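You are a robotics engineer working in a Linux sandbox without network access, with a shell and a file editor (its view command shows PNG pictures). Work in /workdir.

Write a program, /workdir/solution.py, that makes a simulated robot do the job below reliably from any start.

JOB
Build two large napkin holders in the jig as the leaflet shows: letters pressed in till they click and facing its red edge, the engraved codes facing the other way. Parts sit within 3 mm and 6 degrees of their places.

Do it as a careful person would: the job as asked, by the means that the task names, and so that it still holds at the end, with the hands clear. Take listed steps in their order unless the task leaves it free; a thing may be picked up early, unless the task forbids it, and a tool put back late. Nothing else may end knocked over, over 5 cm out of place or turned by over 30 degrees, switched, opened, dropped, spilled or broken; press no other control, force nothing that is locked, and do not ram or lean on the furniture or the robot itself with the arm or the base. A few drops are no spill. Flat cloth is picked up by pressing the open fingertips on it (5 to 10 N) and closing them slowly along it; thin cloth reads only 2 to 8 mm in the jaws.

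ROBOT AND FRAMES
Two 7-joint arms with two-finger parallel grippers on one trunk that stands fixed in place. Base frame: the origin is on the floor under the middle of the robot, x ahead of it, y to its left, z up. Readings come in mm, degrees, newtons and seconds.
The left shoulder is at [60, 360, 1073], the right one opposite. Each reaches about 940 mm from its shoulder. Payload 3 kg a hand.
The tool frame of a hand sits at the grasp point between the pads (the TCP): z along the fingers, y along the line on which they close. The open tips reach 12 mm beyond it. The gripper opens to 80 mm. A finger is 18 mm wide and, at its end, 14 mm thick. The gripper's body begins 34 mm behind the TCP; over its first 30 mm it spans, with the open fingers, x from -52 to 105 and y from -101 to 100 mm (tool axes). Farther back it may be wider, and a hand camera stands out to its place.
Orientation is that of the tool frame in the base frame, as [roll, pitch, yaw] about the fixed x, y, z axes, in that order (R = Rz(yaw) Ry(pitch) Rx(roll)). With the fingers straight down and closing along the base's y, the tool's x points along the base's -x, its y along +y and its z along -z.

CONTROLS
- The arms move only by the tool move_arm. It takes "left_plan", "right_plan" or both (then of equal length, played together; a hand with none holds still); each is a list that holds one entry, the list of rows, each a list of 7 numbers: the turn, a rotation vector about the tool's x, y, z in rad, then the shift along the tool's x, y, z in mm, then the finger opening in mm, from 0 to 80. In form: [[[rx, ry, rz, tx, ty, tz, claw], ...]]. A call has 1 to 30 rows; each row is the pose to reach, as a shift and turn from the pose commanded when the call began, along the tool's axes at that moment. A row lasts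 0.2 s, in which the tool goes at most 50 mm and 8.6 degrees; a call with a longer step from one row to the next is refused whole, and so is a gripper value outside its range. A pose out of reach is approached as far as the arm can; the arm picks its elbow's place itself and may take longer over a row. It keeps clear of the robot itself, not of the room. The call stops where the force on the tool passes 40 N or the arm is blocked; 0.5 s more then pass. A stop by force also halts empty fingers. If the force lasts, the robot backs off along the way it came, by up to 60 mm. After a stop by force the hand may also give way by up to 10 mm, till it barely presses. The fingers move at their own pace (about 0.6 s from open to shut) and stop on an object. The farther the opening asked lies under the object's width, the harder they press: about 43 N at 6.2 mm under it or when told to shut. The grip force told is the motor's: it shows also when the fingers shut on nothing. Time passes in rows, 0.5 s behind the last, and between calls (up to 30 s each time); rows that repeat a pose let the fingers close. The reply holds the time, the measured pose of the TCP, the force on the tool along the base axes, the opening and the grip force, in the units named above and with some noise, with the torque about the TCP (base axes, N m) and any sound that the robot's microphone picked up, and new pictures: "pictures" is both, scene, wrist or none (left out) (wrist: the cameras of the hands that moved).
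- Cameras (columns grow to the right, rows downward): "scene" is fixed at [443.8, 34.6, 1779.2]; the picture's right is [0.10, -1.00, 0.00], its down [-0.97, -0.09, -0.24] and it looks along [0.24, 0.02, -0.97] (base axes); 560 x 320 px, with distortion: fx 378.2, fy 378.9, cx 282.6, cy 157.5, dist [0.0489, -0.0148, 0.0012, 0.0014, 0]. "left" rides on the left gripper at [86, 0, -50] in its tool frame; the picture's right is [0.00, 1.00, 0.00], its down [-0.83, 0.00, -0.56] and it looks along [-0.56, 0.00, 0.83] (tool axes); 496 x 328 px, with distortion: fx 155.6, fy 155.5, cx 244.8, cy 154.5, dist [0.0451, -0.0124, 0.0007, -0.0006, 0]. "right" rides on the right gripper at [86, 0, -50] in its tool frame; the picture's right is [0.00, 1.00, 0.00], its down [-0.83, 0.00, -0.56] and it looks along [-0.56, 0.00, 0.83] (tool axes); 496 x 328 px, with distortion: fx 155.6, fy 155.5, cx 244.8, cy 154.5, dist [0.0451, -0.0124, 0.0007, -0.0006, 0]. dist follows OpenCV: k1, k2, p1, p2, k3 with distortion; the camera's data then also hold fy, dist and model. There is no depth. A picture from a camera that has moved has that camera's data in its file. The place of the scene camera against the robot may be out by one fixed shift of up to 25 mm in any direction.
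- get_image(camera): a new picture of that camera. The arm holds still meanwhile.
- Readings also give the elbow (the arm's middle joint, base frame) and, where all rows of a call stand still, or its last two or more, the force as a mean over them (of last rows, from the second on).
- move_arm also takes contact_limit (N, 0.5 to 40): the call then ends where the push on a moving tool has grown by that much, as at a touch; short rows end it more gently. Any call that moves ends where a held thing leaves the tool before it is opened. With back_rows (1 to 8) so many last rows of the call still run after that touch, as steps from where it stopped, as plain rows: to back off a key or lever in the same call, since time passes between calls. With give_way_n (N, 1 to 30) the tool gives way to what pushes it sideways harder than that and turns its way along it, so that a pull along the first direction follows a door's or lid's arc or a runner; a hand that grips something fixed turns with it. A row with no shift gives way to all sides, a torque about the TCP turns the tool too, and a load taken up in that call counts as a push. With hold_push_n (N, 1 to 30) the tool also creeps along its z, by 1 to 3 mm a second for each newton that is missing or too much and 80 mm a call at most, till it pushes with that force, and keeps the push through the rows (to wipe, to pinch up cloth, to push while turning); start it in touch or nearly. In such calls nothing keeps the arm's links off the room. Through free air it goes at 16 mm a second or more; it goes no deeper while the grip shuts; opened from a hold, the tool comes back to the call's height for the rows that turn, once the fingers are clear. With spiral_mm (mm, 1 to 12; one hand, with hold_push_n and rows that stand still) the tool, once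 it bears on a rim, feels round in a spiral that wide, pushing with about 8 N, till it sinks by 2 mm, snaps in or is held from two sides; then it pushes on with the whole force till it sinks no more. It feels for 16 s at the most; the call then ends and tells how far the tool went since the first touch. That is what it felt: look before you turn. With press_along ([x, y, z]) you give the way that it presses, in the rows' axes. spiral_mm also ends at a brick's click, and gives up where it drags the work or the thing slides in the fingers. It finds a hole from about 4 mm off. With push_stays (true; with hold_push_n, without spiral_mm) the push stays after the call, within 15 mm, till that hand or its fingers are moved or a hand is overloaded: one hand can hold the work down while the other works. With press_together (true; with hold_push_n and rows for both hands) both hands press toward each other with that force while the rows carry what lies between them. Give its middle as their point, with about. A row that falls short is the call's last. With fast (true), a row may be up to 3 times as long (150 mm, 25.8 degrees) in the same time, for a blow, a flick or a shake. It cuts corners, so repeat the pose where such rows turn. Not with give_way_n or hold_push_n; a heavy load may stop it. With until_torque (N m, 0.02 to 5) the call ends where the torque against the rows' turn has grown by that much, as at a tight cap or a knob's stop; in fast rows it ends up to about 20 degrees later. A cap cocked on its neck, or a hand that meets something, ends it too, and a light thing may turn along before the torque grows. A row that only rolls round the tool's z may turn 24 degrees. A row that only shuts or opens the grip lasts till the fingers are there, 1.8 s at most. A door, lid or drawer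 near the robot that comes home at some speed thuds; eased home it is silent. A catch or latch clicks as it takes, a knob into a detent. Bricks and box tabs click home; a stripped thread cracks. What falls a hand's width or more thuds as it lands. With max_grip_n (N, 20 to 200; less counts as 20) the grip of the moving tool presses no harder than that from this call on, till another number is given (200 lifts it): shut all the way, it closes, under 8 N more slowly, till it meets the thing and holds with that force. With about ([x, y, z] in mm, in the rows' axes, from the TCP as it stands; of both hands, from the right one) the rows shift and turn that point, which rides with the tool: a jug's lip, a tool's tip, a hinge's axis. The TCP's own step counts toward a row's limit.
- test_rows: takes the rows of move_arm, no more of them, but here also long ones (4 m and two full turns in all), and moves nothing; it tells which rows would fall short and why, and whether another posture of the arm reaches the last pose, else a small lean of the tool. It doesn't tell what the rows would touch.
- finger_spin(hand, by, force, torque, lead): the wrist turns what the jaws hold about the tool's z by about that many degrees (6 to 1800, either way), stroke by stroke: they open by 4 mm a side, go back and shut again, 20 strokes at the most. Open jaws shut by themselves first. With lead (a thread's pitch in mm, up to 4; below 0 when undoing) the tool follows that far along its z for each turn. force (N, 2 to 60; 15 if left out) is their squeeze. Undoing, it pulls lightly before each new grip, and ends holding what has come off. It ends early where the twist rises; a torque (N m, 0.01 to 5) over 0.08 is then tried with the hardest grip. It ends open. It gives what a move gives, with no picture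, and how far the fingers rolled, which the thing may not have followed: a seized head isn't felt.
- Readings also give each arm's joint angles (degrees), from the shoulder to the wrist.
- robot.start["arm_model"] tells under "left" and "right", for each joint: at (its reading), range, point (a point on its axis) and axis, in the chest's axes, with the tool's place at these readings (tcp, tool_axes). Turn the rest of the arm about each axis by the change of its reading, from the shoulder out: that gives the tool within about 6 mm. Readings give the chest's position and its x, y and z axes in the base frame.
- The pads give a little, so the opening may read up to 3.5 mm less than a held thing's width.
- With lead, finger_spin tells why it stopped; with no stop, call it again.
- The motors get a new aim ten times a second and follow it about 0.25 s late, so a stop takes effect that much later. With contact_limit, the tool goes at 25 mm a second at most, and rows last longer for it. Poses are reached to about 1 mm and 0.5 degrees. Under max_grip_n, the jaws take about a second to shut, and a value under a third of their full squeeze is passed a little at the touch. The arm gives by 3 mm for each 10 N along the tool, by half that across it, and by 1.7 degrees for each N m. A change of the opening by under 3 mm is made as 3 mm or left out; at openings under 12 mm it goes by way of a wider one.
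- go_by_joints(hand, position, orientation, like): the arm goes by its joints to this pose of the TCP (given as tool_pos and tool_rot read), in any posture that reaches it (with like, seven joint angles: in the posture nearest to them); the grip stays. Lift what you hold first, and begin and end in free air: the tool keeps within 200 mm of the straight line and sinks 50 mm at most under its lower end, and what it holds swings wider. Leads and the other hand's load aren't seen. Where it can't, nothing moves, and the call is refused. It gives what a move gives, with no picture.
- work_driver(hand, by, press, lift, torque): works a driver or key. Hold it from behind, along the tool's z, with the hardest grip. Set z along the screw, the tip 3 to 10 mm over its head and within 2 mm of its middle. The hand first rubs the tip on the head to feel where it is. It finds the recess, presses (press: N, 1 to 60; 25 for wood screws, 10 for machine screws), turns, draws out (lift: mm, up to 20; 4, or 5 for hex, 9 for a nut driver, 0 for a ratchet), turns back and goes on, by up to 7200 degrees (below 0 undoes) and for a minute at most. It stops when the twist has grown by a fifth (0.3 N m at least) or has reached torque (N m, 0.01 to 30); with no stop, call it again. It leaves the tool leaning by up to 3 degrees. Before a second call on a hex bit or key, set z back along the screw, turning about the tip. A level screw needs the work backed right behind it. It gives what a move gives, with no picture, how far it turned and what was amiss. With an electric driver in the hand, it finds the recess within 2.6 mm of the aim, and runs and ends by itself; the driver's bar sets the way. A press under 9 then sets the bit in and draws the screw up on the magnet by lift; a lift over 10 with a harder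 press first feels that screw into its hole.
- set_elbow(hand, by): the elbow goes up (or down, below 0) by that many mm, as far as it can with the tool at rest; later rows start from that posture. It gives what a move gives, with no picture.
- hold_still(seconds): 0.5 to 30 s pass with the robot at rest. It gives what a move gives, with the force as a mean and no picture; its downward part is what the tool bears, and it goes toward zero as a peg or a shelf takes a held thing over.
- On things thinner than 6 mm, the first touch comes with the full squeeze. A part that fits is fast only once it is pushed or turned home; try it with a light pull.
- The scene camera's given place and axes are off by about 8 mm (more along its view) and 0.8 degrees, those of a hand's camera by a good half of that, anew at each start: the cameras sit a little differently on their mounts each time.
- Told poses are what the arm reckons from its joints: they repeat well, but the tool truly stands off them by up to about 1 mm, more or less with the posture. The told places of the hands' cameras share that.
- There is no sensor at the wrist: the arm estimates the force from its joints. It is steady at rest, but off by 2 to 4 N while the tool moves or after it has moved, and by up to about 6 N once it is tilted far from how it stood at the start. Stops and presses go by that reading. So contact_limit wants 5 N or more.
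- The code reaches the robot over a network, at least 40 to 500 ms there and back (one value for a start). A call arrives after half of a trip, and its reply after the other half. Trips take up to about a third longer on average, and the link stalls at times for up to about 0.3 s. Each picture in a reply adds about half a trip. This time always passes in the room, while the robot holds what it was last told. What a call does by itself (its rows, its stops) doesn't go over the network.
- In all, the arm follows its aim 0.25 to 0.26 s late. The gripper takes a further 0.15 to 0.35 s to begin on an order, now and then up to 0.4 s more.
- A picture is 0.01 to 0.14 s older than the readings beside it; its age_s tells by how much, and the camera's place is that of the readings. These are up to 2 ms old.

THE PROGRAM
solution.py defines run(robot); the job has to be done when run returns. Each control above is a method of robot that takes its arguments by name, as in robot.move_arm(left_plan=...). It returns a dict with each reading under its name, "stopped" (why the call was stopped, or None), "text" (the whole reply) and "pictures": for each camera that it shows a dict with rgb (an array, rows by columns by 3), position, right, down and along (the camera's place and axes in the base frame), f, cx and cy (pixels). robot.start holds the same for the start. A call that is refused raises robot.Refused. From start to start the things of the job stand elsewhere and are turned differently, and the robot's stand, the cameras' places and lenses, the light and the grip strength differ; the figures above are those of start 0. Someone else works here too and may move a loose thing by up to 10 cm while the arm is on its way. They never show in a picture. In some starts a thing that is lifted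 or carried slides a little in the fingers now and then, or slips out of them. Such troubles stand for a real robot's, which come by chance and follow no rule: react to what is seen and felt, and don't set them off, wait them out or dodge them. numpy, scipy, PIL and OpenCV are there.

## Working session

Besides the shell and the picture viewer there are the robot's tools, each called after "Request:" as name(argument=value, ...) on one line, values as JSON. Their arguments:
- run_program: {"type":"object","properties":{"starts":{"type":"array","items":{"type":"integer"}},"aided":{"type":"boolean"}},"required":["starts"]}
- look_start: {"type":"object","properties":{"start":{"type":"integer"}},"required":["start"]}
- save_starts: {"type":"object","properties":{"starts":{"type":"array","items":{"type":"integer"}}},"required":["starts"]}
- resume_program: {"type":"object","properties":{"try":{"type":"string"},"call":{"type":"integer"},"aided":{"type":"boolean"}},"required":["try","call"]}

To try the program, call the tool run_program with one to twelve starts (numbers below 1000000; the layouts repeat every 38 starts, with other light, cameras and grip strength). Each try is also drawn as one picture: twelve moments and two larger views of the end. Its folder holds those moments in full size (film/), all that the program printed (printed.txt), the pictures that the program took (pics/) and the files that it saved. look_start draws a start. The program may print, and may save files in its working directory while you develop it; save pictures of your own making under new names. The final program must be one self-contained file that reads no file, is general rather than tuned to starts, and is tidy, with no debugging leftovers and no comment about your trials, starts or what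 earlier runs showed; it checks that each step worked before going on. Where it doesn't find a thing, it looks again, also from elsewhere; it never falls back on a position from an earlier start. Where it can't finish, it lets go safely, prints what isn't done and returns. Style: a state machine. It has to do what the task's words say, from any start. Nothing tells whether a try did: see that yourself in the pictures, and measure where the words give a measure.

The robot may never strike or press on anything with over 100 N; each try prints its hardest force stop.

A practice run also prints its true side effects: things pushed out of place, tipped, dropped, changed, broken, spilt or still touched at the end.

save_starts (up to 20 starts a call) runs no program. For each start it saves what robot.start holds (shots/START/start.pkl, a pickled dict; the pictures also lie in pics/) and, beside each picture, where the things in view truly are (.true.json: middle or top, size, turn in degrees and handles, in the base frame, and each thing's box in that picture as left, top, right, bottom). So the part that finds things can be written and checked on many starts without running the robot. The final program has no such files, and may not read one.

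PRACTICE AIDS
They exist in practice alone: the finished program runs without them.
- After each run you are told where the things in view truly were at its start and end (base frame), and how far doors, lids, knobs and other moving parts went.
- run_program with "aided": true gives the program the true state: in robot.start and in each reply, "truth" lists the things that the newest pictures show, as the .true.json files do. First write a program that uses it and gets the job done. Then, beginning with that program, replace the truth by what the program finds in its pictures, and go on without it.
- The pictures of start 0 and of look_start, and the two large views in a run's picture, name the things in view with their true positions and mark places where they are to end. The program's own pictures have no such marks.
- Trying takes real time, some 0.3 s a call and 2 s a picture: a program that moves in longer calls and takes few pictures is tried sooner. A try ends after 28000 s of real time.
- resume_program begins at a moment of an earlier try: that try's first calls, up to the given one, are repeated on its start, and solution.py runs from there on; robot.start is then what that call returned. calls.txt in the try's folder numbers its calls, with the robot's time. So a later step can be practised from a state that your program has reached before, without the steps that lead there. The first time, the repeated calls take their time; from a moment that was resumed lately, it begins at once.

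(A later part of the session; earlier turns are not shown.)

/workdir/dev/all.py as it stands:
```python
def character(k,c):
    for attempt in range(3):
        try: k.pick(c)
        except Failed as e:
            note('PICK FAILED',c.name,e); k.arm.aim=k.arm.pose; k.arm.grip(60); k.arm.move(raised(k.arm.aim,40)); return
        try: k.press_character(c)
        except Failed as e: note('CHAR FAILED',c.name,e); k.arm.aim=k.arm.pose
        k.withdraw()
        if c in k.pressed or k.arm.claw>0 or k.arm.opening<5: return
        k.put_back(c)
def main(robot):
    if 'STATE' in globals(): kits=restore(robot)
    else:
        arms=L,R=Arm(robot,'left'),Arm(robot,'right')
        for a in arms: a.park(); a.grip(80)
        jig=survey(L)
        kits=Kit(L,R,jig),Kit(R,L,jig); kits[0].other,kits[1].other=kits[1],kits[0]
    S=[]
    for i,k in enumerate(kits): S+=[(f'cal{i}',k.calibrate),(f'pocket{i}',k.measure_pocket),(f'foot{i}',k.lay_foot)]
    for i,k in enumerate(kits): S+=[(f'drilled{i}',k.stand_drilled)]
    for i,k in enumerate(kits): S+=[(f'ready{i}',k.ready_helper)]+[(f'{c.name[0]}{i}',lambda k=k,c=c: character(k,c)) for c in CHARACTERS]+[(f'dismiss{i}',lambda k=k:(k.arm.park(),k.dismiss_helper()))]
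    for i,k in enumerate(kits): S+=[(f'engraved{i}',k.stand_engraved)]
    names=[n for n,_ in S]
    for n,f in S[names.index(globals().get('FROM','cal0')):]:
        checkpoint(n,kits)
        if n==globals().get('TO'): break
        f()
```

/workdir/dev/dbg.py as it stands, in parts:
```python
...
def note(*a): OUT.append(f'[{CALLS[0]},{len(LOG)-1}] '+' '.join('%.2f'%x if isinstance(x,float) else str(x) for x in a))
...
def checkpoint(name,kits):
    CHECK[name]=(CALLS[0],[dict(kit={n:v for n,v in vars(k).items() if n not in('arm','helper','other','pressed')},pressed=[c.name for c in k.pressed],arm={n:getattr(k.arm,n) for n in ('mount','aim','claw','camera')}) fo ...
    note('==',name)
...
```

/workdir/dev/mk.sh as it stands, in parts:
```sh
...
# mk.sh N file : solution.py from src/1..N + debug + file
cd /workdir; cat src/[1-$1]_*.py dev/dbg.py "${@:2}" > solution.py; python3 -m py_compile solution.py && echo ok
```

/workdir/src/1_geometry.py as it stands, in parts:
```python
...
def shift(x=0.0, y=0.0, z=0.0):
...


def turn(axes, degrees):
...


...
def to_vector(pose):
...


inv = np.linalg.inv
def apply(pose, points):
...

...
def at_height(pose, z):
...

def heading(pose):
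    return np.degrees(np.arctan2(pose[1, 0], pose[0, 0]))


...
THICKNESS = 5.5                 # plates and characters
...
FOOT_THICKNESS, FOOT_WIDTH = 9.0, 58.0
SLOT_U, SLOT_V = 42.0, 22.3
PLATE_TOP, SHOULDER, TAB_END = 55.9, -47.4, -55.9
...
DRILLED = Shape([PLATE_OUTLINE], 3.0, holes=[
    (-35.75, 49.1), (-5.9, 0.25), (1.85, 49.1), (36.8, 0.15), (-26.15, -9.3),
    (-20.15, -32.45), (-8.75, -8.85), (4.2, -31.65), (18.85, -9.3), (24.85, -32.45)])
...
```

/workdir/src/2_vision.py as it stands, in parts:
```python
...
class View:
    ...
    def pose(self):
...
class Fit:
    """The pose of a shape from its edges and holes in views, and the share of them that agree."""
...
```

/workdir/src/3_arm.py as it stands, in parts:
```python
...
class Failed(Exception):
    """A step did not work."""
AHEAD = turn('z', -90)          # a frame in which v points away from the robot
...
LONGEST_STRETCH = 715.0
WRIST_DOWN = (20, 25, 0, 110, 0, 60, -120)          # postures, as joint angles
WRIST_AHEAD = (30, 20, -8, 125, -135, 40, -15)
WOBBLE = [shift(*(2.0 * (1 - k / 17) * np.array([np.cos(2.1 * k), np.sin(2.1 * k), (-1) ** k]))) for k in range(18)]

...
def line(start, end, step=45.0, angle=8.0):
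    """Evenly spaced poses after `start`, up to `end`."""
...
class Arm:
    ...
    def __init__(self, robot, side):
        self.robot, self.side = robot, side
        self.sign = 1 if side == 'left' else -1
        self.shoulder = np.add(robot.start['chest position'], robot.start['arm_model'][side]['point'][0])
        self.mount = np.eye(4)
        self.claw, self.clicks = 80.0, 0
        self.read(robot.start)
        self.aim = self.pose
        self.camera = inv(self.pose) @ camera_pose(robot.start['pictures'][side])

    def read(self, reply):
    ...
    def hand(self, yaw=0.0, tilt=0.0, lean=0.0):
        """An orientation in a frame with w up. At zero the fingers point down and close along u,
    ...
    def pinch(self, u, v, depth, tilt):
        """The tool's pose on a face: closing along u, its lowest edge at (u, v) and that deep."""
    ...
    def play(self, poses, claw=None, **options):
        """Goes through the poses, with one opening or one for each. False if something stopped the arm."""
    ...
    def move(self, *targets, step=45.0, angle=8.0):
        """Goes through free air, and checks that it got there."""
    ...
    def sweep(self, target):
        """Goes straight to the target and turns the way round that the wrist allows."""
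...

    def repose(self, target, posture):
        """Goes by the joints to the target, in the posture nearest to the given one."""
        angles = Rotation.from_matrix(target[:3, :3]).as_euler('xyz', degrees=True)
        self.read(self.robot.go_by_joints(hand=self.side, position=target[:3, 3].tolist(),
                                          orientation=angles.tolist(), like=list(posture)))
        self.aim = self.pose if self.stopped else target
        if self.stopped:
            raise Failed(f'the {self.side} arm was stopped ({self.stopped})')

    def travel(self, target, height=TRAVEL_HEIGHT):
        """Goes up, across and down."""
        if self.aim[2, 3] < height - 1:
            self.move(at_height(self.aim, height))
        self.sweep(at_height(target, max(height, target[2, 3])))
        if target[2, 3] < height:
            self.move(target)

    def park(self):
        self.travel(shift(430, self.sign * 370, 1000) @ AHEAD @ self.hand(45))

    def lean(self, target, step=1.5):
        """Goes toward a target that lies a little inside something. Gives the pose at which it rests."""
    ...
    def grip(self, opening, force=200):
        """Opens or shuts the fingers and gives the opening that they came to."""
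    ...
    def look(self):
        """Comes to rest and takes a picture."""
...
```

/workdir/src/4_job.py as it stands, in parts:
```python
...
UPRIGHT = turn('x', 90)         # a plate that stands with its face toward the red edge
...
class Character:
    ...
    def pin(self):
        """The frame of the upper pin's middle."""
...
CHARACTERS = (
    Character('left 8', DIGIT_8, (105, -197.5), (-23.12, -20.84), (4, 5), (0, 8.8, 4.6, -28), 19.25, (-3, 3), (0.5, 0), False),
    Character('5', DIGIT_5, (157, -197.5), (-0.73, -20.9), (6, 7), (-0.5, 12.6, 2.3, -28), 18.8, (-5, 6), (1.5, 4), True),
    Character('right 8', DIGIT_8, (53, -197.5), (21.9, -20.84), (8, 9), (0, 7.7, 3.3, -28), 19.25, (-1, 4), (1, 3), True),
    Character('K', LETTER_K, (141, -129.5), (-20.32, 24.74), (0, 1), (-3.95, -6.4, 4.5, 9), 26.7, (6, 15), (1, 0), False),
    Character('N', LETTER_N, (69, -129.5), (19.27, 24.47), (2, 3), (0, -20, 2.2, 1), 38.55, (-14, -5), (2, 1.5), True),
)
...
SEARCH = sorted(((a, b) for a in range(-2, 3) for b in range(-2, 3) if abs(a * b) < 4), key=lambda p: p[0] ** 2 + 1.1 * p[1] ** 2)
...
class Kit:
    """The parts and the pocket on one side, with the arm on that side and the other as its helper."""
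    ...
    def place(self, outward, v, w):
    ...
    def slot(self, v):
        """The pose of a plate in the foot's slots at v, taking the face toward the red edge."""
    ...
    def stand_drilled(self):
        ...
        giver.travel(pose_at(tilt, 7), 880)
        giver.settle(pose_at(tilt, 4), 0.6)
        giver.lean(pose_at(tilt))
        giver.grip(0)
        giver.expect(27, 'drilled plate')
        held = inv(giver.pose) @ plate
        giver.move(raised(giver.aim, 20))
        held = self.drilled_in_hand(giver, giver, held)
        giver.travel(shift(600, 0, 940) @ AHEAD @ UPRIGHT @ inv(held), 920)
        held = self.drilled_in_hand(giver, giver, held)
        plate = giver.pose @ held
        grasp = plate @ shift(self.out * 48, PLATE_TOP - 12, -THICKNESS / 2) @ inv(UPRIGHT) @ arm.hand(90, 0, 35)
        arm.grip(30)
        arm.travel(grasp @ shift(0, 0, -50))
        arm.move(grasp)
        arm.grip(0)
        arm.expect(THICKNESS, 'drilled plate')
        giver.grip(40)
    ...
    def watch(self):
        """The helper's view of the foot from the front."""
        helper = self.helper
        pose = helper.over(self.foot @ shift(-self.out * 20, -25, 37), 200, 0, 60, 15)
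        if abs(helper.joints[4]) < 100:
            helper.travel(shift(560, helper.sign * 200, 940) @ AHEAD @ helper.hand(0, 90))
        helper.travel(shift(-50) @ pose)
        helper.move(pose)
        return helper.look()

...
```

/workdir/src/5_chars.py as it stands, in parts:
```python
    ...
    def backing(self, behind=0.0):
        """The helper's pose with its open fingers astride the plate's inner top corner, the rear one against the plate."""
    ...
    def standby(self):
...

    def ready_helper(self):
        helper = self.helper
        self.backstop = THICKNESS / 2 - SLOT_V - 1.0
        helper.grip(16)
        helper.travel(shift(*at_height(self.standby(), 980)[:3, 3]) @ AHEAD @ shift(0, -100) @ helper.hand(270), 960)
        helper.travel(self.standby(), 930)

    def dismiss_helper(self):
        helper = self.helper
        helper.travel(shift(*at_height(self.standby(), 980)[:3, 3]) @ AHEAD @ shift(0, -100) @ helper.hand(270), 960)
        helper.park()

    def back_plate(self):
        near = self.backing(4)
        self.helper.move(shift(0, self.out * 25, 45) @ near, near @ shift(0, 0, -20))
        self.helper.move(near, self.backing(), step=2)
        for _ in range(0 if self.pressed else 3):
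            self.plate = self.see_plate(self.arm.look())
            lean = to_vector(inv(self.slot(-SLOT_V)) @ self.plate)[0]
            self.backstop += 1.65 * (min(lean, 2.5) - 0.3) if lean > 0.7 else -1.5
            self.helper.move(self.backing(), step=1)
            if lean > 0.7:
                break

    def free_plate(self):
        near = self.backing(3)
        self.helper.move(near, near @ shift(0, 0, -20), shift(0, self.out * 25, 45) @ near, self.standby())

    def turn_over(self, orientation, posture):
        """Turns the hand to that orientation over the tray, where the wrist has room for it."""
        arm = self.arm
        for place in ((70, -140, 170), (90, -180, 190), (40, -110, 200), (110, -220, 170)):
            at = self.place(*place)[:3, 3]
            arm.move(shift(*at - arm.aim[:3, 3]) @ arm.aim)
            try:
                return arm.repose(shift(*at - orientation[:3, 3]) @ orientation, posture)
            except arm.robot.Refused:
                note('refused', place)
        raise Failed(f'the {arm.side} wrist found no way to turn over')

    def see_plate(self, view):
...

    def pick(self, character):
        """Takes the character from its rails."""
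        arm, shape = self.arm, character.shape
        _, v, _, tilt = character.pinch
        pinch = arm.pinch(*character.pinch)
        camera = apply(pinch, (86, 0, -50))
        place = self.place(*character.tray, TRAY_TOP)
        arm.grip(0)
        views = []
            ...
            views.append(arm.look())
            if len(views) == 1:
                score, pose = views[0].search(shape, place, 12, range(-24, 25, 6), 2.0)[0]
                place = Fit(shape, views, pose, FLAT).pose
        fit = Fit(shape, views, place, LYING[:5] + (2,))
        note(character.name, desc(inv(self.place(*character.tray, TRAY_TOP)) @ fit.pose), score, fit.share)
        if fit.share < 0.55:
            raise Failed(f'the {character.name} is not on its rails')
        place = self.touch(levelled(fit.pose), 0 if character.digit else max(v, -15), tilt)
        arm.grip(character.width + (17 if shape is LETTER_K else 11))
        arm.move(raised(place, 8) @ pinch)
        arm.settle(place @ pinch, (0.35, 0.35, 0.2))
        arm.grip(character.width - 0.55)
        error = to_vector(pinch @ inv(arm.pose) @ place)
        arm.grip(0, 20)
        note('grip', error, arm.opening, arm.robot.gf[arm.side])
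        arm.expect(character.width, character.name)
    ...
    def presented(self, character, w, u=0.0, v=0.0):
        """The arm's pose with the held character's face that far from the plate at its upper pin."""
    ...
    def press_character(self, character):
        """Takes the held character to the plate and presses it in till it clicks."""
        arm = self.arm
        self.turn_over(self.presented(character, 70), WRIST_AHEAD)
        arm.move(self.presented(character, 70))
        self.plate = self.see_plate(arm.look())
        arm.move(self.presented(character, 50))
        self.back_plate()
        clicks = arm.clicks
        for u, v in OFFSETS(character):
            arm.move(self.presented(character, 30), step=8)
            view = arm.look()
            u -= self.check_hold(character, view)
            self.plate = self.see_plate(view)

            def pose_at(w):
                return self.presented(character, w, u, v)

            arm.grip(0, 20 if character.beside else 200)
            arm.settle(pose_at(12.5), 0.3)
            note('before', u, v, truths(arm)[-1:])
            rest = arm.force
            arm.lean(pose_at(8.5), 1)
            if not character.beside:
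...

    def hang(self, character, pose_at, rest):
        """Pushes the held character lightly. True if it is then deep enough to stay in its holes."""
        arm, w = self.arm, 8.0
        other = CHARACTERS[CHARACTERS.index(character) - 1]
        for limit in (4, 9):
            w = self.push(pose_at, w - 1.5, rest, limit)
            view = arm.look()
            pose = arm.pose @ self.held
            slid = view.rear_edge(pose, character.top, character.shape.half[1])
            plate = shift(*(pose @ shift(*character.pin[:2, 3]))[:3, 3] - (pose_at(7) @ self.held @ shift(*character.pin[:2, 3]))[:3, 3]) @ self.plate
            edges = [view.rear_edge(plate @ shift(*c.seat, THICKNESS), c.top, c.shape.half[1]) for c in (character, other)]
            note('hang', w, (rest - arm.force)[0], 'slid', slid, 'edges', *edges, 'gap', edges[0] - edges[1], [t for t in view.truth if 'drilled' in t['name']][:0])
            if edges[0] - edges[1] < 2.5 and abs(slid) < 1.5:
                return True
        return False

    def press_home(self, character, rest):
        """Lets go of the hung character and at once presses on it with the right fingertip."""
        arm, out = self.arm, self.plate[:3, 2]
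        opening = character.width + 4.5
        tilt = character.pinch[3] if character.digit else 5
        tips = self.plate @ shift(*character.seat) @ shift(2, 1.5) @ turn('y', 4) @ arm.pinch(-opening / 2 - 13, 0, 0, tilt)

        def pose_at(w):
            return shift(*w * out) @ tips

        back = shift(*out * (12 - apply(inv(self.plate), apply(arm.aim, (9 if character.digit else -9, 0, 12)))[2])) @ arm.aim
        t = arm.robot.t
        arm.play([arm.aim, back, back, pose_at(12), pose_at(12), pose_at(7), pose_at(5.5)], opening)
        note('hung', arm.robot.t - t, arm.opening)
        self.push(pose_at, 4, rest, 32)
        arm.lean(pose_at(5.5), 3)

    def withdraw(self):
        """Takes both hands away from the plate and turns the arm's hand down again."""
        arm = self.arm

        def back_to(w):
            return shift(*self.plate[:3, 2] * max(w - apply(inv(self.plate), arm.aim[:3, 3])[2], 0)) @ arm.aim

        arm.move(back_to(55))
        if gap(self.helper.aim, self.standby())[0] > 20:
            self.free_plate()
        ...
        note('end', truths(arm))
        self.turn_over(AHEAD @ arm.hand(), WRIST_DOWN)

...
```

```bash
cd /workdir && python3 - <<'E'
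s=open('src/1_geometry.py').read()
s=s.replace('''def heading(pose):''','''def placed(pose, point):
    return shift(*point - pose[:3, 3]) @ pose


def heading(pose):''',1)
open('src/1_geometry.py','w').write(s)

s=open('src/3_arm.py').read()
s=s.replace('''WRIST_DOWN = (20, 25, 0, 110, 0, 60, -120)          # postures, as joint angles
WRIST_AHEAD = (30, 20, -8, 125, -135, 40, -15)
''','''WRIST_DOWN = (20, 15, 0, 120, 0, 55, -120)          # postures, as joint angles
WRIST_AHEAD = (30, 10, -5, 135, -135, 40, -20)
WRIST_INWARD = (15, 0, 0, 135, 65, 35, 75)
''')
s=s.replace("        self.claw, self.clicks = 80.0, 0\n","        self.claw, self.clicks, self.posture = 80.0, 0, None\n        self.staging = (560, self.sign * 220, 1010)\n")
i=s.index('    def repose('); j=s.index('    def travel(')
s=s[:i]+'''    def repose(self, place, orientation, posture):
        """Goes to a place in free air, and there by the joints to that orientation and posture."""
        angles = Rotation.from_matrix(orientation[:3, :3]).as_euler('xyz', degrees=True).tolist()
        for x, outward, z in ((0, 0, 0), (-20, 30, 20), (20, -30, 30), (0, 60, 50)):
            point = np.add(place, (x, self.sign * outward, z))
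            self.move(placed(self.aim, point))
            try:
                self.read(self.robot.go_by_joints(hand=self.side, position=point.tolist(), orientation=angles, like=list(posture)))
            except self.robot.Refused as e:
                note('refused', point, e)
                continue
            self.aim = self.pose if self.stopped else placed(orientation, point)
            self.posture = None if self.stopped else posture
            if self.stopped:
                raise Failed(f'the {self.side} arm was stopped ({self.stopped})')
            return
        raise Failed(f'the {self.side} wrist found no way to turn over')

    def turn_up(self, place):
        """Turns the wrist over, so that the fingers can point ahead."""
        if self.posture != WRIST_AHEAD:
            self.repose(place, AHEAD @ self.hand(0, 70), WRIST_AHEAD)

    def turn_down(self, place, yaw=0.0):
        if self.posture == WRIST_AHEAD:
            self.move(shift(*place) @ AHEAD @ self.hand(0, 70))
        self.repose(place, AHEAD @ self.hand(yaw), WRIST_DOWN)

    def rise(self, height):
        if self.aim[2, 3] < height - 1:
            self.move(at_height(self.aim, height))

'''+s[j:]
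s=s.replace('''        if self.aim[2, 3] < height - 1:
            self.move(at_height(self.aim, height))
        self.sweep(''','''        self.rise(height)
        self.sweep(''')
s=s.replace('''    def park(self):
''','''    def park(self):
        self.rise(960)
        self.turn_down(self.staging, 45)
''')
open('src/3_arm.py','w').write(s)

s=open('src/4_job.py').read()
s=s.replace("(-0.5, 12.6, 2.3, -28), 18.8","(-0.5, 12.6, 2.3, -24), 18.8").replace("(0, -20, 2.2, 1), 38.55, (-14, -5), (2, 1.5)","(0, -2, 2.4, 5), 38.55, (-14, -5), (1.5, 1.5)")
s=s.replace('''        giver.travel(shift(600, 0, 940) @ AHEAD @ UPRIGHT @ inv(held), 920)
''','''        giver.rise(940)
        giver.turn_up(giver.staging)
        giver.move(shift(600, 0, 940) @ AHEAD @ UPRIGHT @ inv(held))
''')
s=s.replace('''        if abs(helper.joints[4]) < 100:
            helper.travel(shift(560, helper.sign * 200, 940) @ AHEAD @ helper.hand(0, 90))
''','''        helper.turn_up(helper.staging)
''')
open('src/4_job.py','w').write(s)

s=open('src/5_chars.py').read()
i=s.index('    def ready_helper('); j=s.index('    def pick(')
s=s[:i]+'''    def ready_helper(self):
        helper = self.helper
        self.backstop = THICKNESS / 2 - SLOT_V + 0.5
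        helper.grip(28)
        helper.repose(helper.staging, self.standby(), WRIST_INWARD)
        helper.move(at_height(self.standby(), 980), self.standby())

    def back_plate(self):
        """Sets the helper's fingers astride the plate, so that it stands upright and can be pushed on."""
        helper = self.helper
        helper.move(shift(0, self.out * 25, 45) @ self.backing(), self.backing() @ shift(0, 0, -20))
        helper.move(self.backing(), step=5)
        helper.grip(13)
        note('fork', helper.opening)
        for _ in range(0 if self.pressed else 2):
            self.plate = self.see_plate(self.arm.look())
            lean = self.lean(self.plate)
            self.backstop += 1.65 * np.clip(lean - 0.3, -2, 2.5) if abs(lean) > 0.7 else -1.0
            helper.move(self.backing(), step=1)
            if lean > 0.7:
                break

    def free_plate(self):
        helper = self.helper
        helper.grip(28)
        helper.move(self.backing() @ shift(0, 0, -20), shift(0, self.out * 25, 45) @ self.backing(), self.standby())

    def turning_place(self):
        """Where the wrist has room to turn over between the tray and the plate."""
        return 560, self.place(70, -140, 0)[1, 3], 920

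    def lean(self, plate):
        """How far the plate's top leans toward the red edge."""
        return to_vector(inv(self.slot(-SLOT_V)) @ plate)[0]

    def see_plate(self, view, leans=(None,), behind=0.0):
        """The standing plate as this view of the arm's camera shows it, sought at these leans."""
        holes = DRILLED.holes[[hole for c in CHARACTERS if c not in self.pressed for hole in c.holes]]
        spread = (1, 0.5, 0.15, 1.5, 0.4, 1.5) if self.pressed else (1, 0.7, 1, 2, 2, 2)
        base = shift(0, SHOULDER, -THICKNESS / 2)
        fits = []
        for lean in leans:
            guess = self.plate @ base @ shift(0, 0, -behind) @ turn('x', 0 if lean is None else lean - self.lean(self.plate)) @ inv(base)
            guess = Fit(DRILLED, [view], guess, (1, 0.02, 0.02, 1, 0.02, 1), 10, above_foot, holes[:0]).pose
            fits.append(Fit(DRILLED, [view], guess, spread, 4, above_foot, holes))
        fit = max(fits, key=lambda fit: fit.share + fit.holes / 10)
        note('plate', to_vector(inv(self.pocket @ shift(0, -SLOT_V - THICKNESS / 2, FOOT_THICKNESS - SHOULDER) @ UPRIGHT) @ fit.pose), fit.holes, fit.share)
        return fit.pose

'''+s[j:]
s=s.replace('''        self.turn_over(self.presented(character, 70), WRIST_AHEAD)
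        arm.move(self.presented(character, 70))
        self.plate = self.see_plate(arm.look())
''','''        arm.turn_up(self.turning_place())
        arm.move(self.presented(character, 70))
        self.plate = self.see_plate(arm.look(), (-2, 0.5, 3))
''').replace('''            self.plate = self.see_plate(view)

''','''            self.plate = self.see_plate(view, (-0.5, 1.5))

''').replace("self.plate = self.see_plate(self.arm.look())","self.plate = self.see_plate(self.arm.look(), (-1, 1.5))")
s=s.replace("        self.turn_over(AHEAD @ arm.hand(), WRIST_DOWN)","        arm.turn_down(self.turning_place())")
i=s.index('    def hang('); j=s.index('    def press_home(')
s=s[:i]+'''    def hang(self, character, pose_at, rest):
        """Pushes the held character lightly. True if it is then deep enough to stay in its holes."""
        arm, w = self.arm, 6.0
        for _ in range(3):
            arm.lean(pose_at(w), 1)
            force = (rest - arm.force)[0]
            plate = self.see_plate(arm.look(), (-2, 0), 0.5)
            depth = apply(inv(plate) @ arm.pose @ self.held, (*character.pin[:2, 3], 0))[2]
            note('hang', w, 'force', force, 'kin', apply(inv(self.plate) @ arm.pose @ self.held, (*character.pin[:2, 3], 0))[2], 'depth', depth)
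            if depth < 7.2 or force > 4:
                break
            w -= min(depth - 6, 2.5)
        return depth < 8

'''+s[j:]
s=s.replace("tilt = character.pinch[3] if character.digit else 5","tilt = -33 if character.digit else 5").replace("shift(2, 1.5) @ turn","shift(2, 2.5 if character.digit else 0) @ turn")
s=s.replace("arm.play([arm.aim, back, back, pose_at(12), pose_at(12), pose_at(7), pose_at(5.5)], opening)","arm.play([arm.aim, back, back, *line(back, pose_at(12)), pose_at(12), pose_at(7), pose_at(5.5)], opening)")
s=s.replace("max(v, -15)","v")
open('src/5_chars.py','w').write(s)
s=open('dev/all.py').read()
s=s.replace("k.dismiss_helper()","k.helper.park()")
open('dev/all.py','w').write(s)
s=open('dev/dbg.py').read()
s=s.replace("('mount','aim','claw','camera')","('mount','aim','claw','camera','posture')")
open('dev/dbg.py','w').write(s)
E
cat > dev/scan.py <<'E'
_hang=Kit.hang; SC={}
CASES=[(0,0),(0,.6),(0,-.6),(0,1.2),(0,-1.2),(.8,0),(-.8,0),(0,1.8),(0,-1.8)]
def OFFSETS(c):
    if not c.beside:
        yield from 1.5*np.array(SEARCH[:5]); return
    todo=SC.setdefault((id(KIT[0]),c.name),list(CASES))
    while todo:
        KIT[1]=True; yield todo.pop(0)
    KIT[1]=False
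    yield from 1.2*np.array(SEARCH[:5])
KIT=[None,False]
def hang(self,*a): return _hang(self,*a) and not KIT[1]
Kit.hang=hang
_pk=Kit.pick
def pk(self,c): KIT[0]=self; _pk(self,c)
Kit.pick=pk
E
sed -i 's/for attempt in range(3)/for attempt in range(6)/' dev/all.py
echo "TO='engraved0'" > dev/s.py; dev/mk.sh 5 dev/s.py dev/scan.py dev/all.py
```

```text
ok
```

Request:
run_program(starts=[27,9,17], aided=true)

```text
start 27: the program ran to its end; ended at 2842 s after 1484 calls; force stops 0; side effects: none; picture: runs/066_start27/film.png
truly, at the start (base frame, mm): large slotted foot middle [555.0, 320.0, 758.0], turned -90.0 degrees; large engraved plate middle [645.0, 320.0, 804.0], turned -90.0 degrees; large drilled plate middle [778.0, 320.0, 797.0], turned -90.0 degrees; large slotted foot middle [555.0, -310.0, 758.0], turned -90.0 degrees; large engraved plate middle [645.0, -310.0, 804.0], turned -90.0 degrees; large drilled plate middle [777.0, -310.0, 797.0], turned -90.0 degrees; large letter k middle [626.0, 146.0, 755.0], turned -90.0 degrees; large letter n middle [626.0, 74.0, 755.0], turned -90.0 degrees; large digit eight middle [558.0, 110.0, 755.0], turned -90.0 degrees; large digit five middle [558.0, 162.0, 755.0], turned -90.0 degrees; large digit eight middle [558.0, 58.0, 755.0], turned -90.0 degrees; large letter k middle [626.0, -136.0, 755.0], turned -90.0 degrees; large letter n middle [626.0, -64.0, 755.0], turned -90.0 degrees; large digit eight middle [558.0, -48.0, 755.0], turned -90.0 degrees; large digit five middle [558.0, -152.0, 755.0], turned -90.0 degrees; large digit eight middle [558.0, -100.0, 755.0], turned -90.0 degrees
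truly, at the end (base frame, mm): large slotted foot middle [755.0, 100.0, 753.0], turned -90.0 degrees; large engraved plate middle [645.0, 320.0, 804.0], turned -90.0 degrees; large drilled plate middle [733.0, -91.0, 805.0], turned -89.0 degrees; large slotted foot middle [755.0, -91.0, 753.0], turned -90.0 degrees; large engraved plate middle [645.0, -310.0, 804.0], turned -90.0 degrees; large drilled plate middle [733.0, 101.0, 805.0], turned -91.0 degrees; large letter k middle [730.0, 121.0, 830.0], turned -91.0 degrees; large letter n middle [729.0, 82.0, 830.0], turned -91.0 degrees; large digit eight middle [730.0, 124.0, 785.0], turned -91.0 degrees; large digit five middle [688.0, 110.0, 745.0], turned -51.0 degrees; large digit eight middle [729.0, 79.0, 785.0], turned -91.0 degrees; large letter k middle [729.0, -70.0, 830.0], turned -89.0 degrees; large letter n middle [730.0, -110.0, 830.0], turned -89.0 degrees; large digit eight middle [730.0, -113.0, 785.0], turned -89.0 degrees; large digit five middle [670.0, -96.0, 748.0], turned -93.0 degrees; large digit eight middle [729.0, -68.0, 785.0], turned -89.0 degrees
ALL DONE

start 9: the program ran to its end; ended at 2213 s after 1151 calls; force stops 0; side effects: none; picture: runs/066_start9/film.png
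truly, at the start (base frame, mm): large slotted foot middle [505.0, 220.0, 758.0], turned -90.0 degrees; large engraved plate middle [595.0, 220.0, 804.0], turned -90.0 degrees; large drilled plate middle [728.0, 220.0, 797.0], turned -90.0 degrees; large slotted foot middle [505.0, -410.0, 758.0], turned -90.0 degrees; large engraved plate middle [595.0, -410.0, 804.0], turned -90.0 degrees; large drilled plate middle [728.0, -410.0, 797.0], turned -90.0 degrees; large letter k middle [576.0, 46.0, 755.0], turned -90.0 degrees; large letter n middle [576.0, -26.0, 755.0], turned -90.0 degrees; large digit eight middle [508.0, 10.0, 755.0], turned -90.0 degrees; large digit five middle [508.0, 62.0, 755.0], turned -90.0 degrees; large digit eight middle [508.0, -42.0, 755.0], turned -90.0 degrees; large letter k middle [576.0, -236.0, 755.0], turned -90.0 degrees; large letter n middle [576.0, -164.0, 755.0], turned -90.0 degrees; large digit eight middle [508.0, -148.0, 755.0], turned -90.0 degrees; large digit five middle [508.0, -252.0, 755.0], turned -90.0 degrees; large digit eight middle [508.0, -200.0, 755.0], turned -90.0 degrees
truly, at the end (base frame, mm): large slotted foot middle [705.0, 0.0, 753.0], turned -90.0 degrees; large engraved plate middle [595.0, 220.0, 804.0], turned -90.0 degrees; large drilled plate middle [683.0, -191.0, 805.0], turned -89.0 degrees; large slotted foot middle [705.0, -190.0, 753.0], turned -90.0 degrees; large engraved plate middle [595.0, -410.0, 804.0], turned -90.0 degrees; large drilled plate middle [683.0, 1.0, 805.0], turned -91.0 degrees; large letter k middle [680.0, 21.0, 830.0], turned -91.0 degrees; large letter n middle [679.0, -18.0, 830.0], turned -91.0 degrees; large digit eight middle [680.0, 24.0, 785.0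], turned -91.0 degrees; large digit five middle [635.0, -6.0, 745.0], turned -11.0 degrees; large digit eight middle [679.0, -21.0, 785.0], turned -91.0 degrees; large letter k middle [576.0, -236.0, 755.0], turned -90.0 degrees; large letter n middle [576.0, -164.0, 755.0], turned -90.0 degrees; large digit eight middle [764.0, -132.0, 755.0], turned -67.0 degrees; large digit five middle [607.0, -195.0, 756.0], turned 7.0 degrees; large digit eight middle [679.0, -168.0, 785.0], turned -89.0 degrees
[1151,238]   ! move_arm heard: thud | stopped in row 5 (right hand): the held thing left the tool; the commanded pose is now the measured one
[1151,238] MOVE FAILED target [ 560.   -165.74  920.   -180.    -70.     -0.  ] at [ 560.2 -165.   919.7  179.7  -69.8    0. ] q [  28.9    8.2   -1.9  144.5 -143.6   46.3  -16.7]
[1151,238] FAILED the right arm did not get to its pose (stopped in row 5 (right hand): the held thing left the tool; the commanded pose is now the measured one)

start 17: the program ran to its end; ended at 2906 s after 1590 calls; force stops 0; side effects: none; picture: runs/066_start17/film.png
truly, at the start (base frame, mm): large slotted foot middle [655.0, 370.0, 758.0], turned -90.0 degrees; large engraved plate middle [745.0, 370.0, 804.0], turned -90.0 degrees; large drilled plate middle [878.0, 370.0, 797.0], turned -90.0 degrees; large slotted foot middle [655.0, -260.0, 758.0], turned -90.0 degrees; large engraved plate middle [745.0, -260.0, 804.0], turned -90.0 degrees; large drilled plate middle [878.0, -260.0, 797.0], turned -90.0 degrees; large letter k middle [726.0, 196.0, 755.0], turned -90.0 degrees; large letter n middle [726.0, 124.0, 755.0], turned -90.0 degrees; large digit eight middle [658.0, 160.0, 755.0], turned -90.0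 degrees; large digit five middle [658.0, 212.0, 755.0], turned -90.0 degrees; large digit eight middle [658.0, 108.0, 755.0], turned -90.0 degrees; large letter k middle [726.0, -86.0, 755.0], turned -90.0 degrees; large letter n middle [726.0, -14.0, 755.0], turned -90.0 degrees; large digit eight middle [658.0, 2.0, 755.0], turned -90.0 degrees; large digit five middle [658.0, -102.0, 755.0], turned -90.0 degrees; large digit eight middle [658.0, -50.0, 755.0], turned -90.0 degrees
truly, at the end (base frame, mm): large slotted foot middle [855.0, 150.0, 753.0], turned -90.0 degrees; large engraved plate middle [745.0, 370.0, 804.0], turned -90.0 degrees; large drilled plate middle [833.0, -41.0, 805.0], turned -89.0 degrees; large slotted foot middle [855.0, -40.0, 753.0], turned -90.0 degrees; large engraved plate middle [745.0, -260.0, 804.0], turned -90.0 degrees; large drilled plate middle [833.0, 150.0, 805.0], turned -91.0 degrees; large letter k middle [830.0, 171.0, 830.0], turned -91.0 degrees; large letter n middle [829.0, 131.0, 830.0], turned -91.0 degrees; large digit eight middle [830.0, 174.0, 785.0], turned -91.0 degrees; large digit five middle [829.0, 151.0, 785.0], turned -91.0 degrees; large digit eight middle [829.0, 129.0, 785.0], turned -91.0 degrees; large letter k middle [829.0, -20.0, 830.0], turned -89.0 degrees; large letter n middle [830.0, -60.0, 830.0], turned -89.0 degrees; large digit eight middle [830.0, -63.0, 785.0], turned -89.0 degrees; large digit five middle [773.0, -46.0, 748.0], turned -130.0 degrees; large digit eight middle [829.0, -18.0, 785.0], turned -89.0 degrees
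ALL DONE
```

```bash
cd /workdir && cat > dev/sum1.py <<'E'
import sys,glob,re
for d in sorted(glob.glob(f'/workdir/runs/{sys.argv[1]}*')):
    print('##',d[-12:]); line=''
    for l in open(d+'/notes.txt'):
        m=re.match(r'\[(\d+),(-?\d+)\] (.*)',l)
        if not m: continue
        t=m[3]
        if t.startswith('=='): 
            if line.count(' ')>1: print(line)
            line=t[3:]+':'
        elif t.startswith('before'): a=t.split(); line+=' |%s(%.1f,%.1f)'%(m[2],float(a[1]),float(a[2]))
        elif t.startswith('hang'): a=t.split(); line+=' %.0fN %.1f/%.1f'%(float(a[3]),float(a[5]),float(a[7]))
        elif t.startswith('push'): line+=' P'+t.split(' w ')[0].split()[-1]+('c' if 'click' in t else '-')
        elif t.startswith('hung'): line+=' H'+t.split()[1][:3]
        elif 'FAILED' in t: line+=' '+t[:70]
        elif t.strip().startswith('!'): line+=' '+t.strip()[:60]
        elif t.startswith('refused'): line+=' REFUSED'
    print(line)
E
python3 dev/sum1.py 066
```

```text
## /066_start17
l0: |56(-0.0,0.0) P18c
50: |62(-0.2,0.0) 1N 7.2/8.2 5N 6.0/7.4 |66(0.2,0.6) 3N 6.5/7.5 4N 5.8/7.1 |70(0.2,-0.6) 3N 6.4/7.5 7N 6.1/7.5 |74(0.2,1.2) 5N 6.2/7.0 |77(0.2,-1.2) 7N 7.8/8.4 |80(1.0,0.0) 3N 7.2/7.4 6N 6.6/6.9 |84(-0.6,0.0) 3N 6.9/7.2 |87(0.4,1.8) 6N 7.6/8.5 CHAR FAILED 5 the 5 has slid in the fingers |95(0.0,0.0) 3N 6.6/6.8 H2.5 P15c
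r0: |102(0.0,0.0) 1N 6.5/6.7 |105(0.0,0.6) 3N 6.4/6.6 |108(-0.0,-0.6) 3N 6.7/7.0 |111(0.0,1.2) 1N 6.6/6.8 |114(0.0,-1.2) 6N 8.3/8.9 |117(0.8,0.0) 3N 6.6/6.4 |120(-0.8,0.0) -2N 6.4/7.1 |123(0.0,1.8) 6N 7.7/8.6 |126(0.0,-1.8) 3N 7.4/8.2 6N 6.8/7.5 CHAR FAILED right 8 the right 8 has slid in the fingers |135(0.0,0.0) 1N 6.2/6.5 H2.5 P17c
K0: |142(0.2,0.0) P15c
N0: |148(0.2,0.0) 1N 6.3/6.4 |151(0.1,0.6) 4N 6.8/7.2 |154(0.1,-0.6) 4N 6.3/6.1 |157(0.1,1.2) -0N 5.8/6.1 |160(0.1,-1.2) 4N 7.2/9.2 6N 5.8/9.1 |164(1.2,0.0) 5N 7.2/8.1 |167(-0.5,0.0) 1N 6.2/6.1 |170(0.4,1.8) 5N 7.2/8.9 |173(0.3,-1.8) 4N 7.4/8.7 |176(0.3,0.0) 2N 6.5/6.2 H2.7 P17c
l1: |185(0.0,0.0) P15c
51: |191(-0.2,0.0) 1N 6.3/6.9 |194(-0.2,0.6) 4N 6.7/6.9 |197(-0.2,-0.6) 4N 6.3/6.9 |200(0.0,1.2) 2N 6.7/6.8 |203(0.0,-1.2) 6N 7.5/8.1 CHAR FAILED 5 the 5 has slid in the fingers |211(-0.8,0.0) 6N 8.0/8.3 |214(0.4,1.8) 3N 6.9/7.5 5N 6.4/7.3 |218(0.2,-1.8) 5N 8.2/8.4 |221(0.2,0.0) 2N 7.2/7.4 6N 6.7/7.3 H3.3 P33- CHAR FAILED 5 the 5 did not click
r1: |229(0.0,0.0) 1N 6.3/6.3 |232(0.0,0.6) 2N 6.3/6.5 |235(0.0,-0.6) 1N 6.4/6.5 CHAR FAILED right 8 the right 8 has slid in the fingers |243(0.2,-1.2) 5N 7.3/7.8 |246(1.0,0.0) 3N 6.5/6.8 |249(-0.8,0.0) 2N 6.2/6.3 |252(0.0,1.8) 5N 7.7/8.4 |255(-0.2,-1.8) 4N 8.2/7.5 CHAR FAILED right 8 the right 8 has slid in the fingers |263(0.0,0.0) 2N 6.1/6.4 H2.5 P18c
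K1: |270(0.0,0.0) P15c ! move_arm the right wrist leant on something, up to 8 N
N1: |276(0.0,0.0) 1N 6.7/7.3 4N 5.3/7.5 5N 4.8/7.4 |281(-0.0,0.6) 3N 7.0/7.9 5N 6.3/7.7 |285(-0.0,-0.6) 8N 8.4/10.1 |288(0.1,1.2) 4N 7.0/7.7 |291(0.1,-1.2) 7N 8.6/10.6 |294(0.9,0.0) 4N 7.0/7.7 |297(-0.6,0.0) 3N 7.7/10.3 8N 6.1/10.2 |301(0.2,1.8) 4N 7.1/9.1 |304(0.2,-1.8) 5N 8.2/9.8 |307(0.2,0.0) 3N 7.0/8.6 7N 5.9/7.6 H3.5 P19c
engraved0:
## /066_start27
l0: |56(-0.2,0.0) P14c
50: |62(-0.2,0.0) 2N 6.7/7.4 6N 6.1/7.0 |66(-0.4,0.6) 0N 6.3/7.2 |69(-0.4,-0.6) 4N 6.6/7.4 5N 6.1/7.1 |73(-0.2,1.2) 5N 7.0/7.3 |76(0.2,-1.2) 4N 7.0/7.4 5N 6.9/7.5 |80(1.0,0.0) 5N 7.4/7.3 |83(-0.8,0.0) 3N 6.7/7.3 5N 6.5/7.2 |87(0.2,1.8) 6N 7.5/8.7 |90(0.2,-1.8) 6N 8.3/8.6 |93(0.2,0.0) 3N 7.1/7.3 5N 6.9/7.3 H3.0 P37- CHAR FAILED 5 the 5 did not click
r0: |101(-0.2,0.0) 4N 7.1/7.1 |104(-0.2,0.6) 4N 6.4/7.0 |107(-0.2,-0.6) 4N 6.7/7.0 |110(0.0,1.2) 3N 6.7/7.1 |113(-0.2,-1.2) 5N 8.4/9.8 |116(0.8,0.0) 3N 6.8/7.0 |119(-1.0,0.0) 1N 6.9/6.9 |122(-0.2,1.8) 7N 8.2/8.9 |125(-0.2,-1.8) 5N 8.7/8.7 |128(-0.2,0.0) 1N 6.6/6.0 H2.5 P15c
K0: |135(-0.1,0.0) P15c
N0: |141(-0.1,0.0) 0N 6.4/7.1 |144(-0.0,0.6) 2N 6.5/6.8 |147(-0.0,-0.6) 1N 6.6/6.8 |150(-0.1,1.2) 1N 6.4/6.9 |153(-0.0,-1.2) 4N 7.0/9.0 8N 5.5/9.1 |157(0.9,0.0) 5N 7.8/9.6 |160(-0.7,0.0) 1N 6.7/6.9 |163(0.1,1.8) 4N 7.6/9.6 |166(0.1,-1.8) 4N 7.5/9.7 8N 6.2/9.7 |170(0.1,0.0) 1N 6.6/7.0 H2.7 P19c
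l1: |179(0.0,0.0) P16c
51: |185(0.0,0.0) 4N 7.5/8.2 |188(0.0,0.6) 4N 7.8/8.3 8N 6.6/7.5 |192(0.4,-0.6) 4N 7.4/7.8 6N 7.1/7.7 |196(0.2,1.2) 4N 7.5/7.9 6N 6.8/7.5 |200(0.2,-1.2) 7N 8.6/8.8 |203(1.0,0.0) 3N 7.2/7.6 7N 6.8/7.5 |207(-0.6,0.0) 5N 7.5/7.6 |210(0.2,1.8) 6N 8.5/8.9 |213(0.4,-1.8) 5N 8.4/8.9 |216(0.2,0.0) 4N 7.4/7.7 6N 7.0/7.5 H3.4 P33- CHAR FAILED 5 the 5 did not click
r1: |224(0.0,0.0) 1N 6.8/7.1 |227(0.0,0.6) 0N 7.1/7.0 |230(0.0,-0.6) 2N 7.2/7.0 |233(-0.0,1.2) 3N 7.1/6.9 |236(0.0,-1.2) 6N 8.1/8.6 |239(0.8,0.0) 2N 6.4/7.0 |242(-1.0,0.0) 4N 7.0/6.8 |245(0.0,1.8) 6N 8.8/10.1 |248(0.0,-1.8) 6N 9.0/9.0 |251(-0.2,0.0) -1N 6.1/6.2 H2.5 P13c
K1: |258(-0.2,0.0) P15c
N1: |264(-0.0,0.0) 7N 8.5/11.3 |267(0.0,0.6) 7N 8.4/10.4 |270(0.0,-0.6) 8N 8.5/12.1 |273(0.1,1.2) 4N 7.0/7.6 5N 6.5/8.2 |277(0.1,-1.2) 8N 8.4/11.8 |280(0.8,0.0) 8N 8.8/11.8 |283(-0.7,0.0) 8N 8.3/10.8 |286(0.1,1.8) 4N 7.2/7.5 6N 6.5/7.8 |290(0.1,-1.8) 8N 9.1/11.6 |293(0.1,0.0) 6N 8.2/9.7 |296(-1.1,0.0) 8N 8.8/12.1 |299(1.4,0.0) 7N 8.6/11.4 |302(0.1,-1.2) 8N 8.8/11.3 |305(0.1,1.2) 3N 7.2/7.1 H3.3 P15c
engraved0:
## s/066_start9
l0: |56(0.2,0.0) P16c
50: |62(0.0,0.0) 2N 6.5/7.8 4N 5.3/6.8 |66(0.0,0.6) -0N 6.7/7.9 2N 5.3/6.7 |70(-0.2,-0.6) 3N 6.7/8.2 7N 5.9/7.5 |74(0.2,1.2) 3N 6.6/6.7 |77(0.2,-1.2) 4N 7.8/8.8 |80(1.0,0.0) 5N 7.4/7.9 |83(-0.4,0.0) 3N 7.2/7.6 7N 6.7/7.3 |87(0.4,1.8) 3N 7.2/8.0 5N 6.6/7.7 |91(0.6,-1.8) 5N 7.7/8.6 |94(0.6,0.0) 2N 7.0/7.2 H2.6 P32- CHAR FAILED 5 the 5 did not click
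r0: |101(-0.0,0.0) 3N 6.7/6.7 |104(-0.2,0.6) 4N 6.4/7.4 4N 5.6/7.0 |108(0.0,-0.6) 1N 6.6/6.8 |111(-0.0,1.2) 3N 7.5/8.7 4N 5.5/7.1 |115(0.2,-1.2) 1N 6.2/7.3 2N 5.5/6.8 |119(0.8,0.0) 9N 9.3/9.8 |122(-0.8,0.0) 7N 9.3/9.9 |125(0.0,1.8) 8N 9.3/10.4 |128(0.0,-1.8) 7N 9.6/9.2 |131(-0.0,0.0) 3N 6.7/6.0 H2.7 P16c
K0: |138(0.1,0.0) P15c
N0: |144(0.1,0.0) 1N 6.4/6.8 |147(0.1,0.6) 0N 6.3/6.8 |150(0.1,-0.6) 0N 6.3/7.1 |153(0.1,1.2) 5N 7.4/8.6 |156(0.2,-1.2) 6N 7.9/9.6 |159(1.0,0.0) 1N 6.5/6.6 |162(-0.7,0.0) 2N 6.0/6.9 |165(0.1,1.8) 5N 8.3/9.8 |168(0.2,-1.8) 6N 7.9/9.5 |171(0.2,0.0) 1N 6.7/6.8 H2.6 P19c
l1: |180(-0.2,0.0) P17c
51: |186(-0.2,0.0) 7N 7.5/8.0 |189(-0.2,0.6) 3N 7.5/7.6 5N 6.2/6.7 |193(-0.2,-0.6) 5N 7.6/8.0 |196(-0.2,1.2) 4N 7.2/7.8 |199(-0.2,-1.2) 5N 8.7/9.3 |202(0.6,0.0) 4N 7.6/7.7 |205(-1.0,0.0) 6N 8.4/8.9 |208(-0.2,1.8) 5N 7.1/7.7 |211(-0.2,-1.8) 7N 8.6/8.9 |214(-0.2,0.0) 4N 7.5/7.7 7N 7.0/7.5 H3.3 P33- CHAR FAILED 5 the 5 did not click
r1: |222(-0.4,0.0) 1N 6.4/6.2 |225(-0.4,0.6) 3N 6.2/6.4 |228(-0.2,-0.6) 6N 7.2/7.9 |231(-0.2,1.2) 2N 6.7/7.0 |234(-0.2,-1.2) 4N 8.1/9.2 7N 6.5/7.6 CHAR FAILED right 8 the right 8 has slid in the fingers ! move_arm heard: thud | stopped in row 5 (right hand): the  MOVE FAILED target [ 560.   -165.74  920.   -180.    -70.     -0.  ] a FAILED the right arm did not get to its pose (stopped in row 5 (right 
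```

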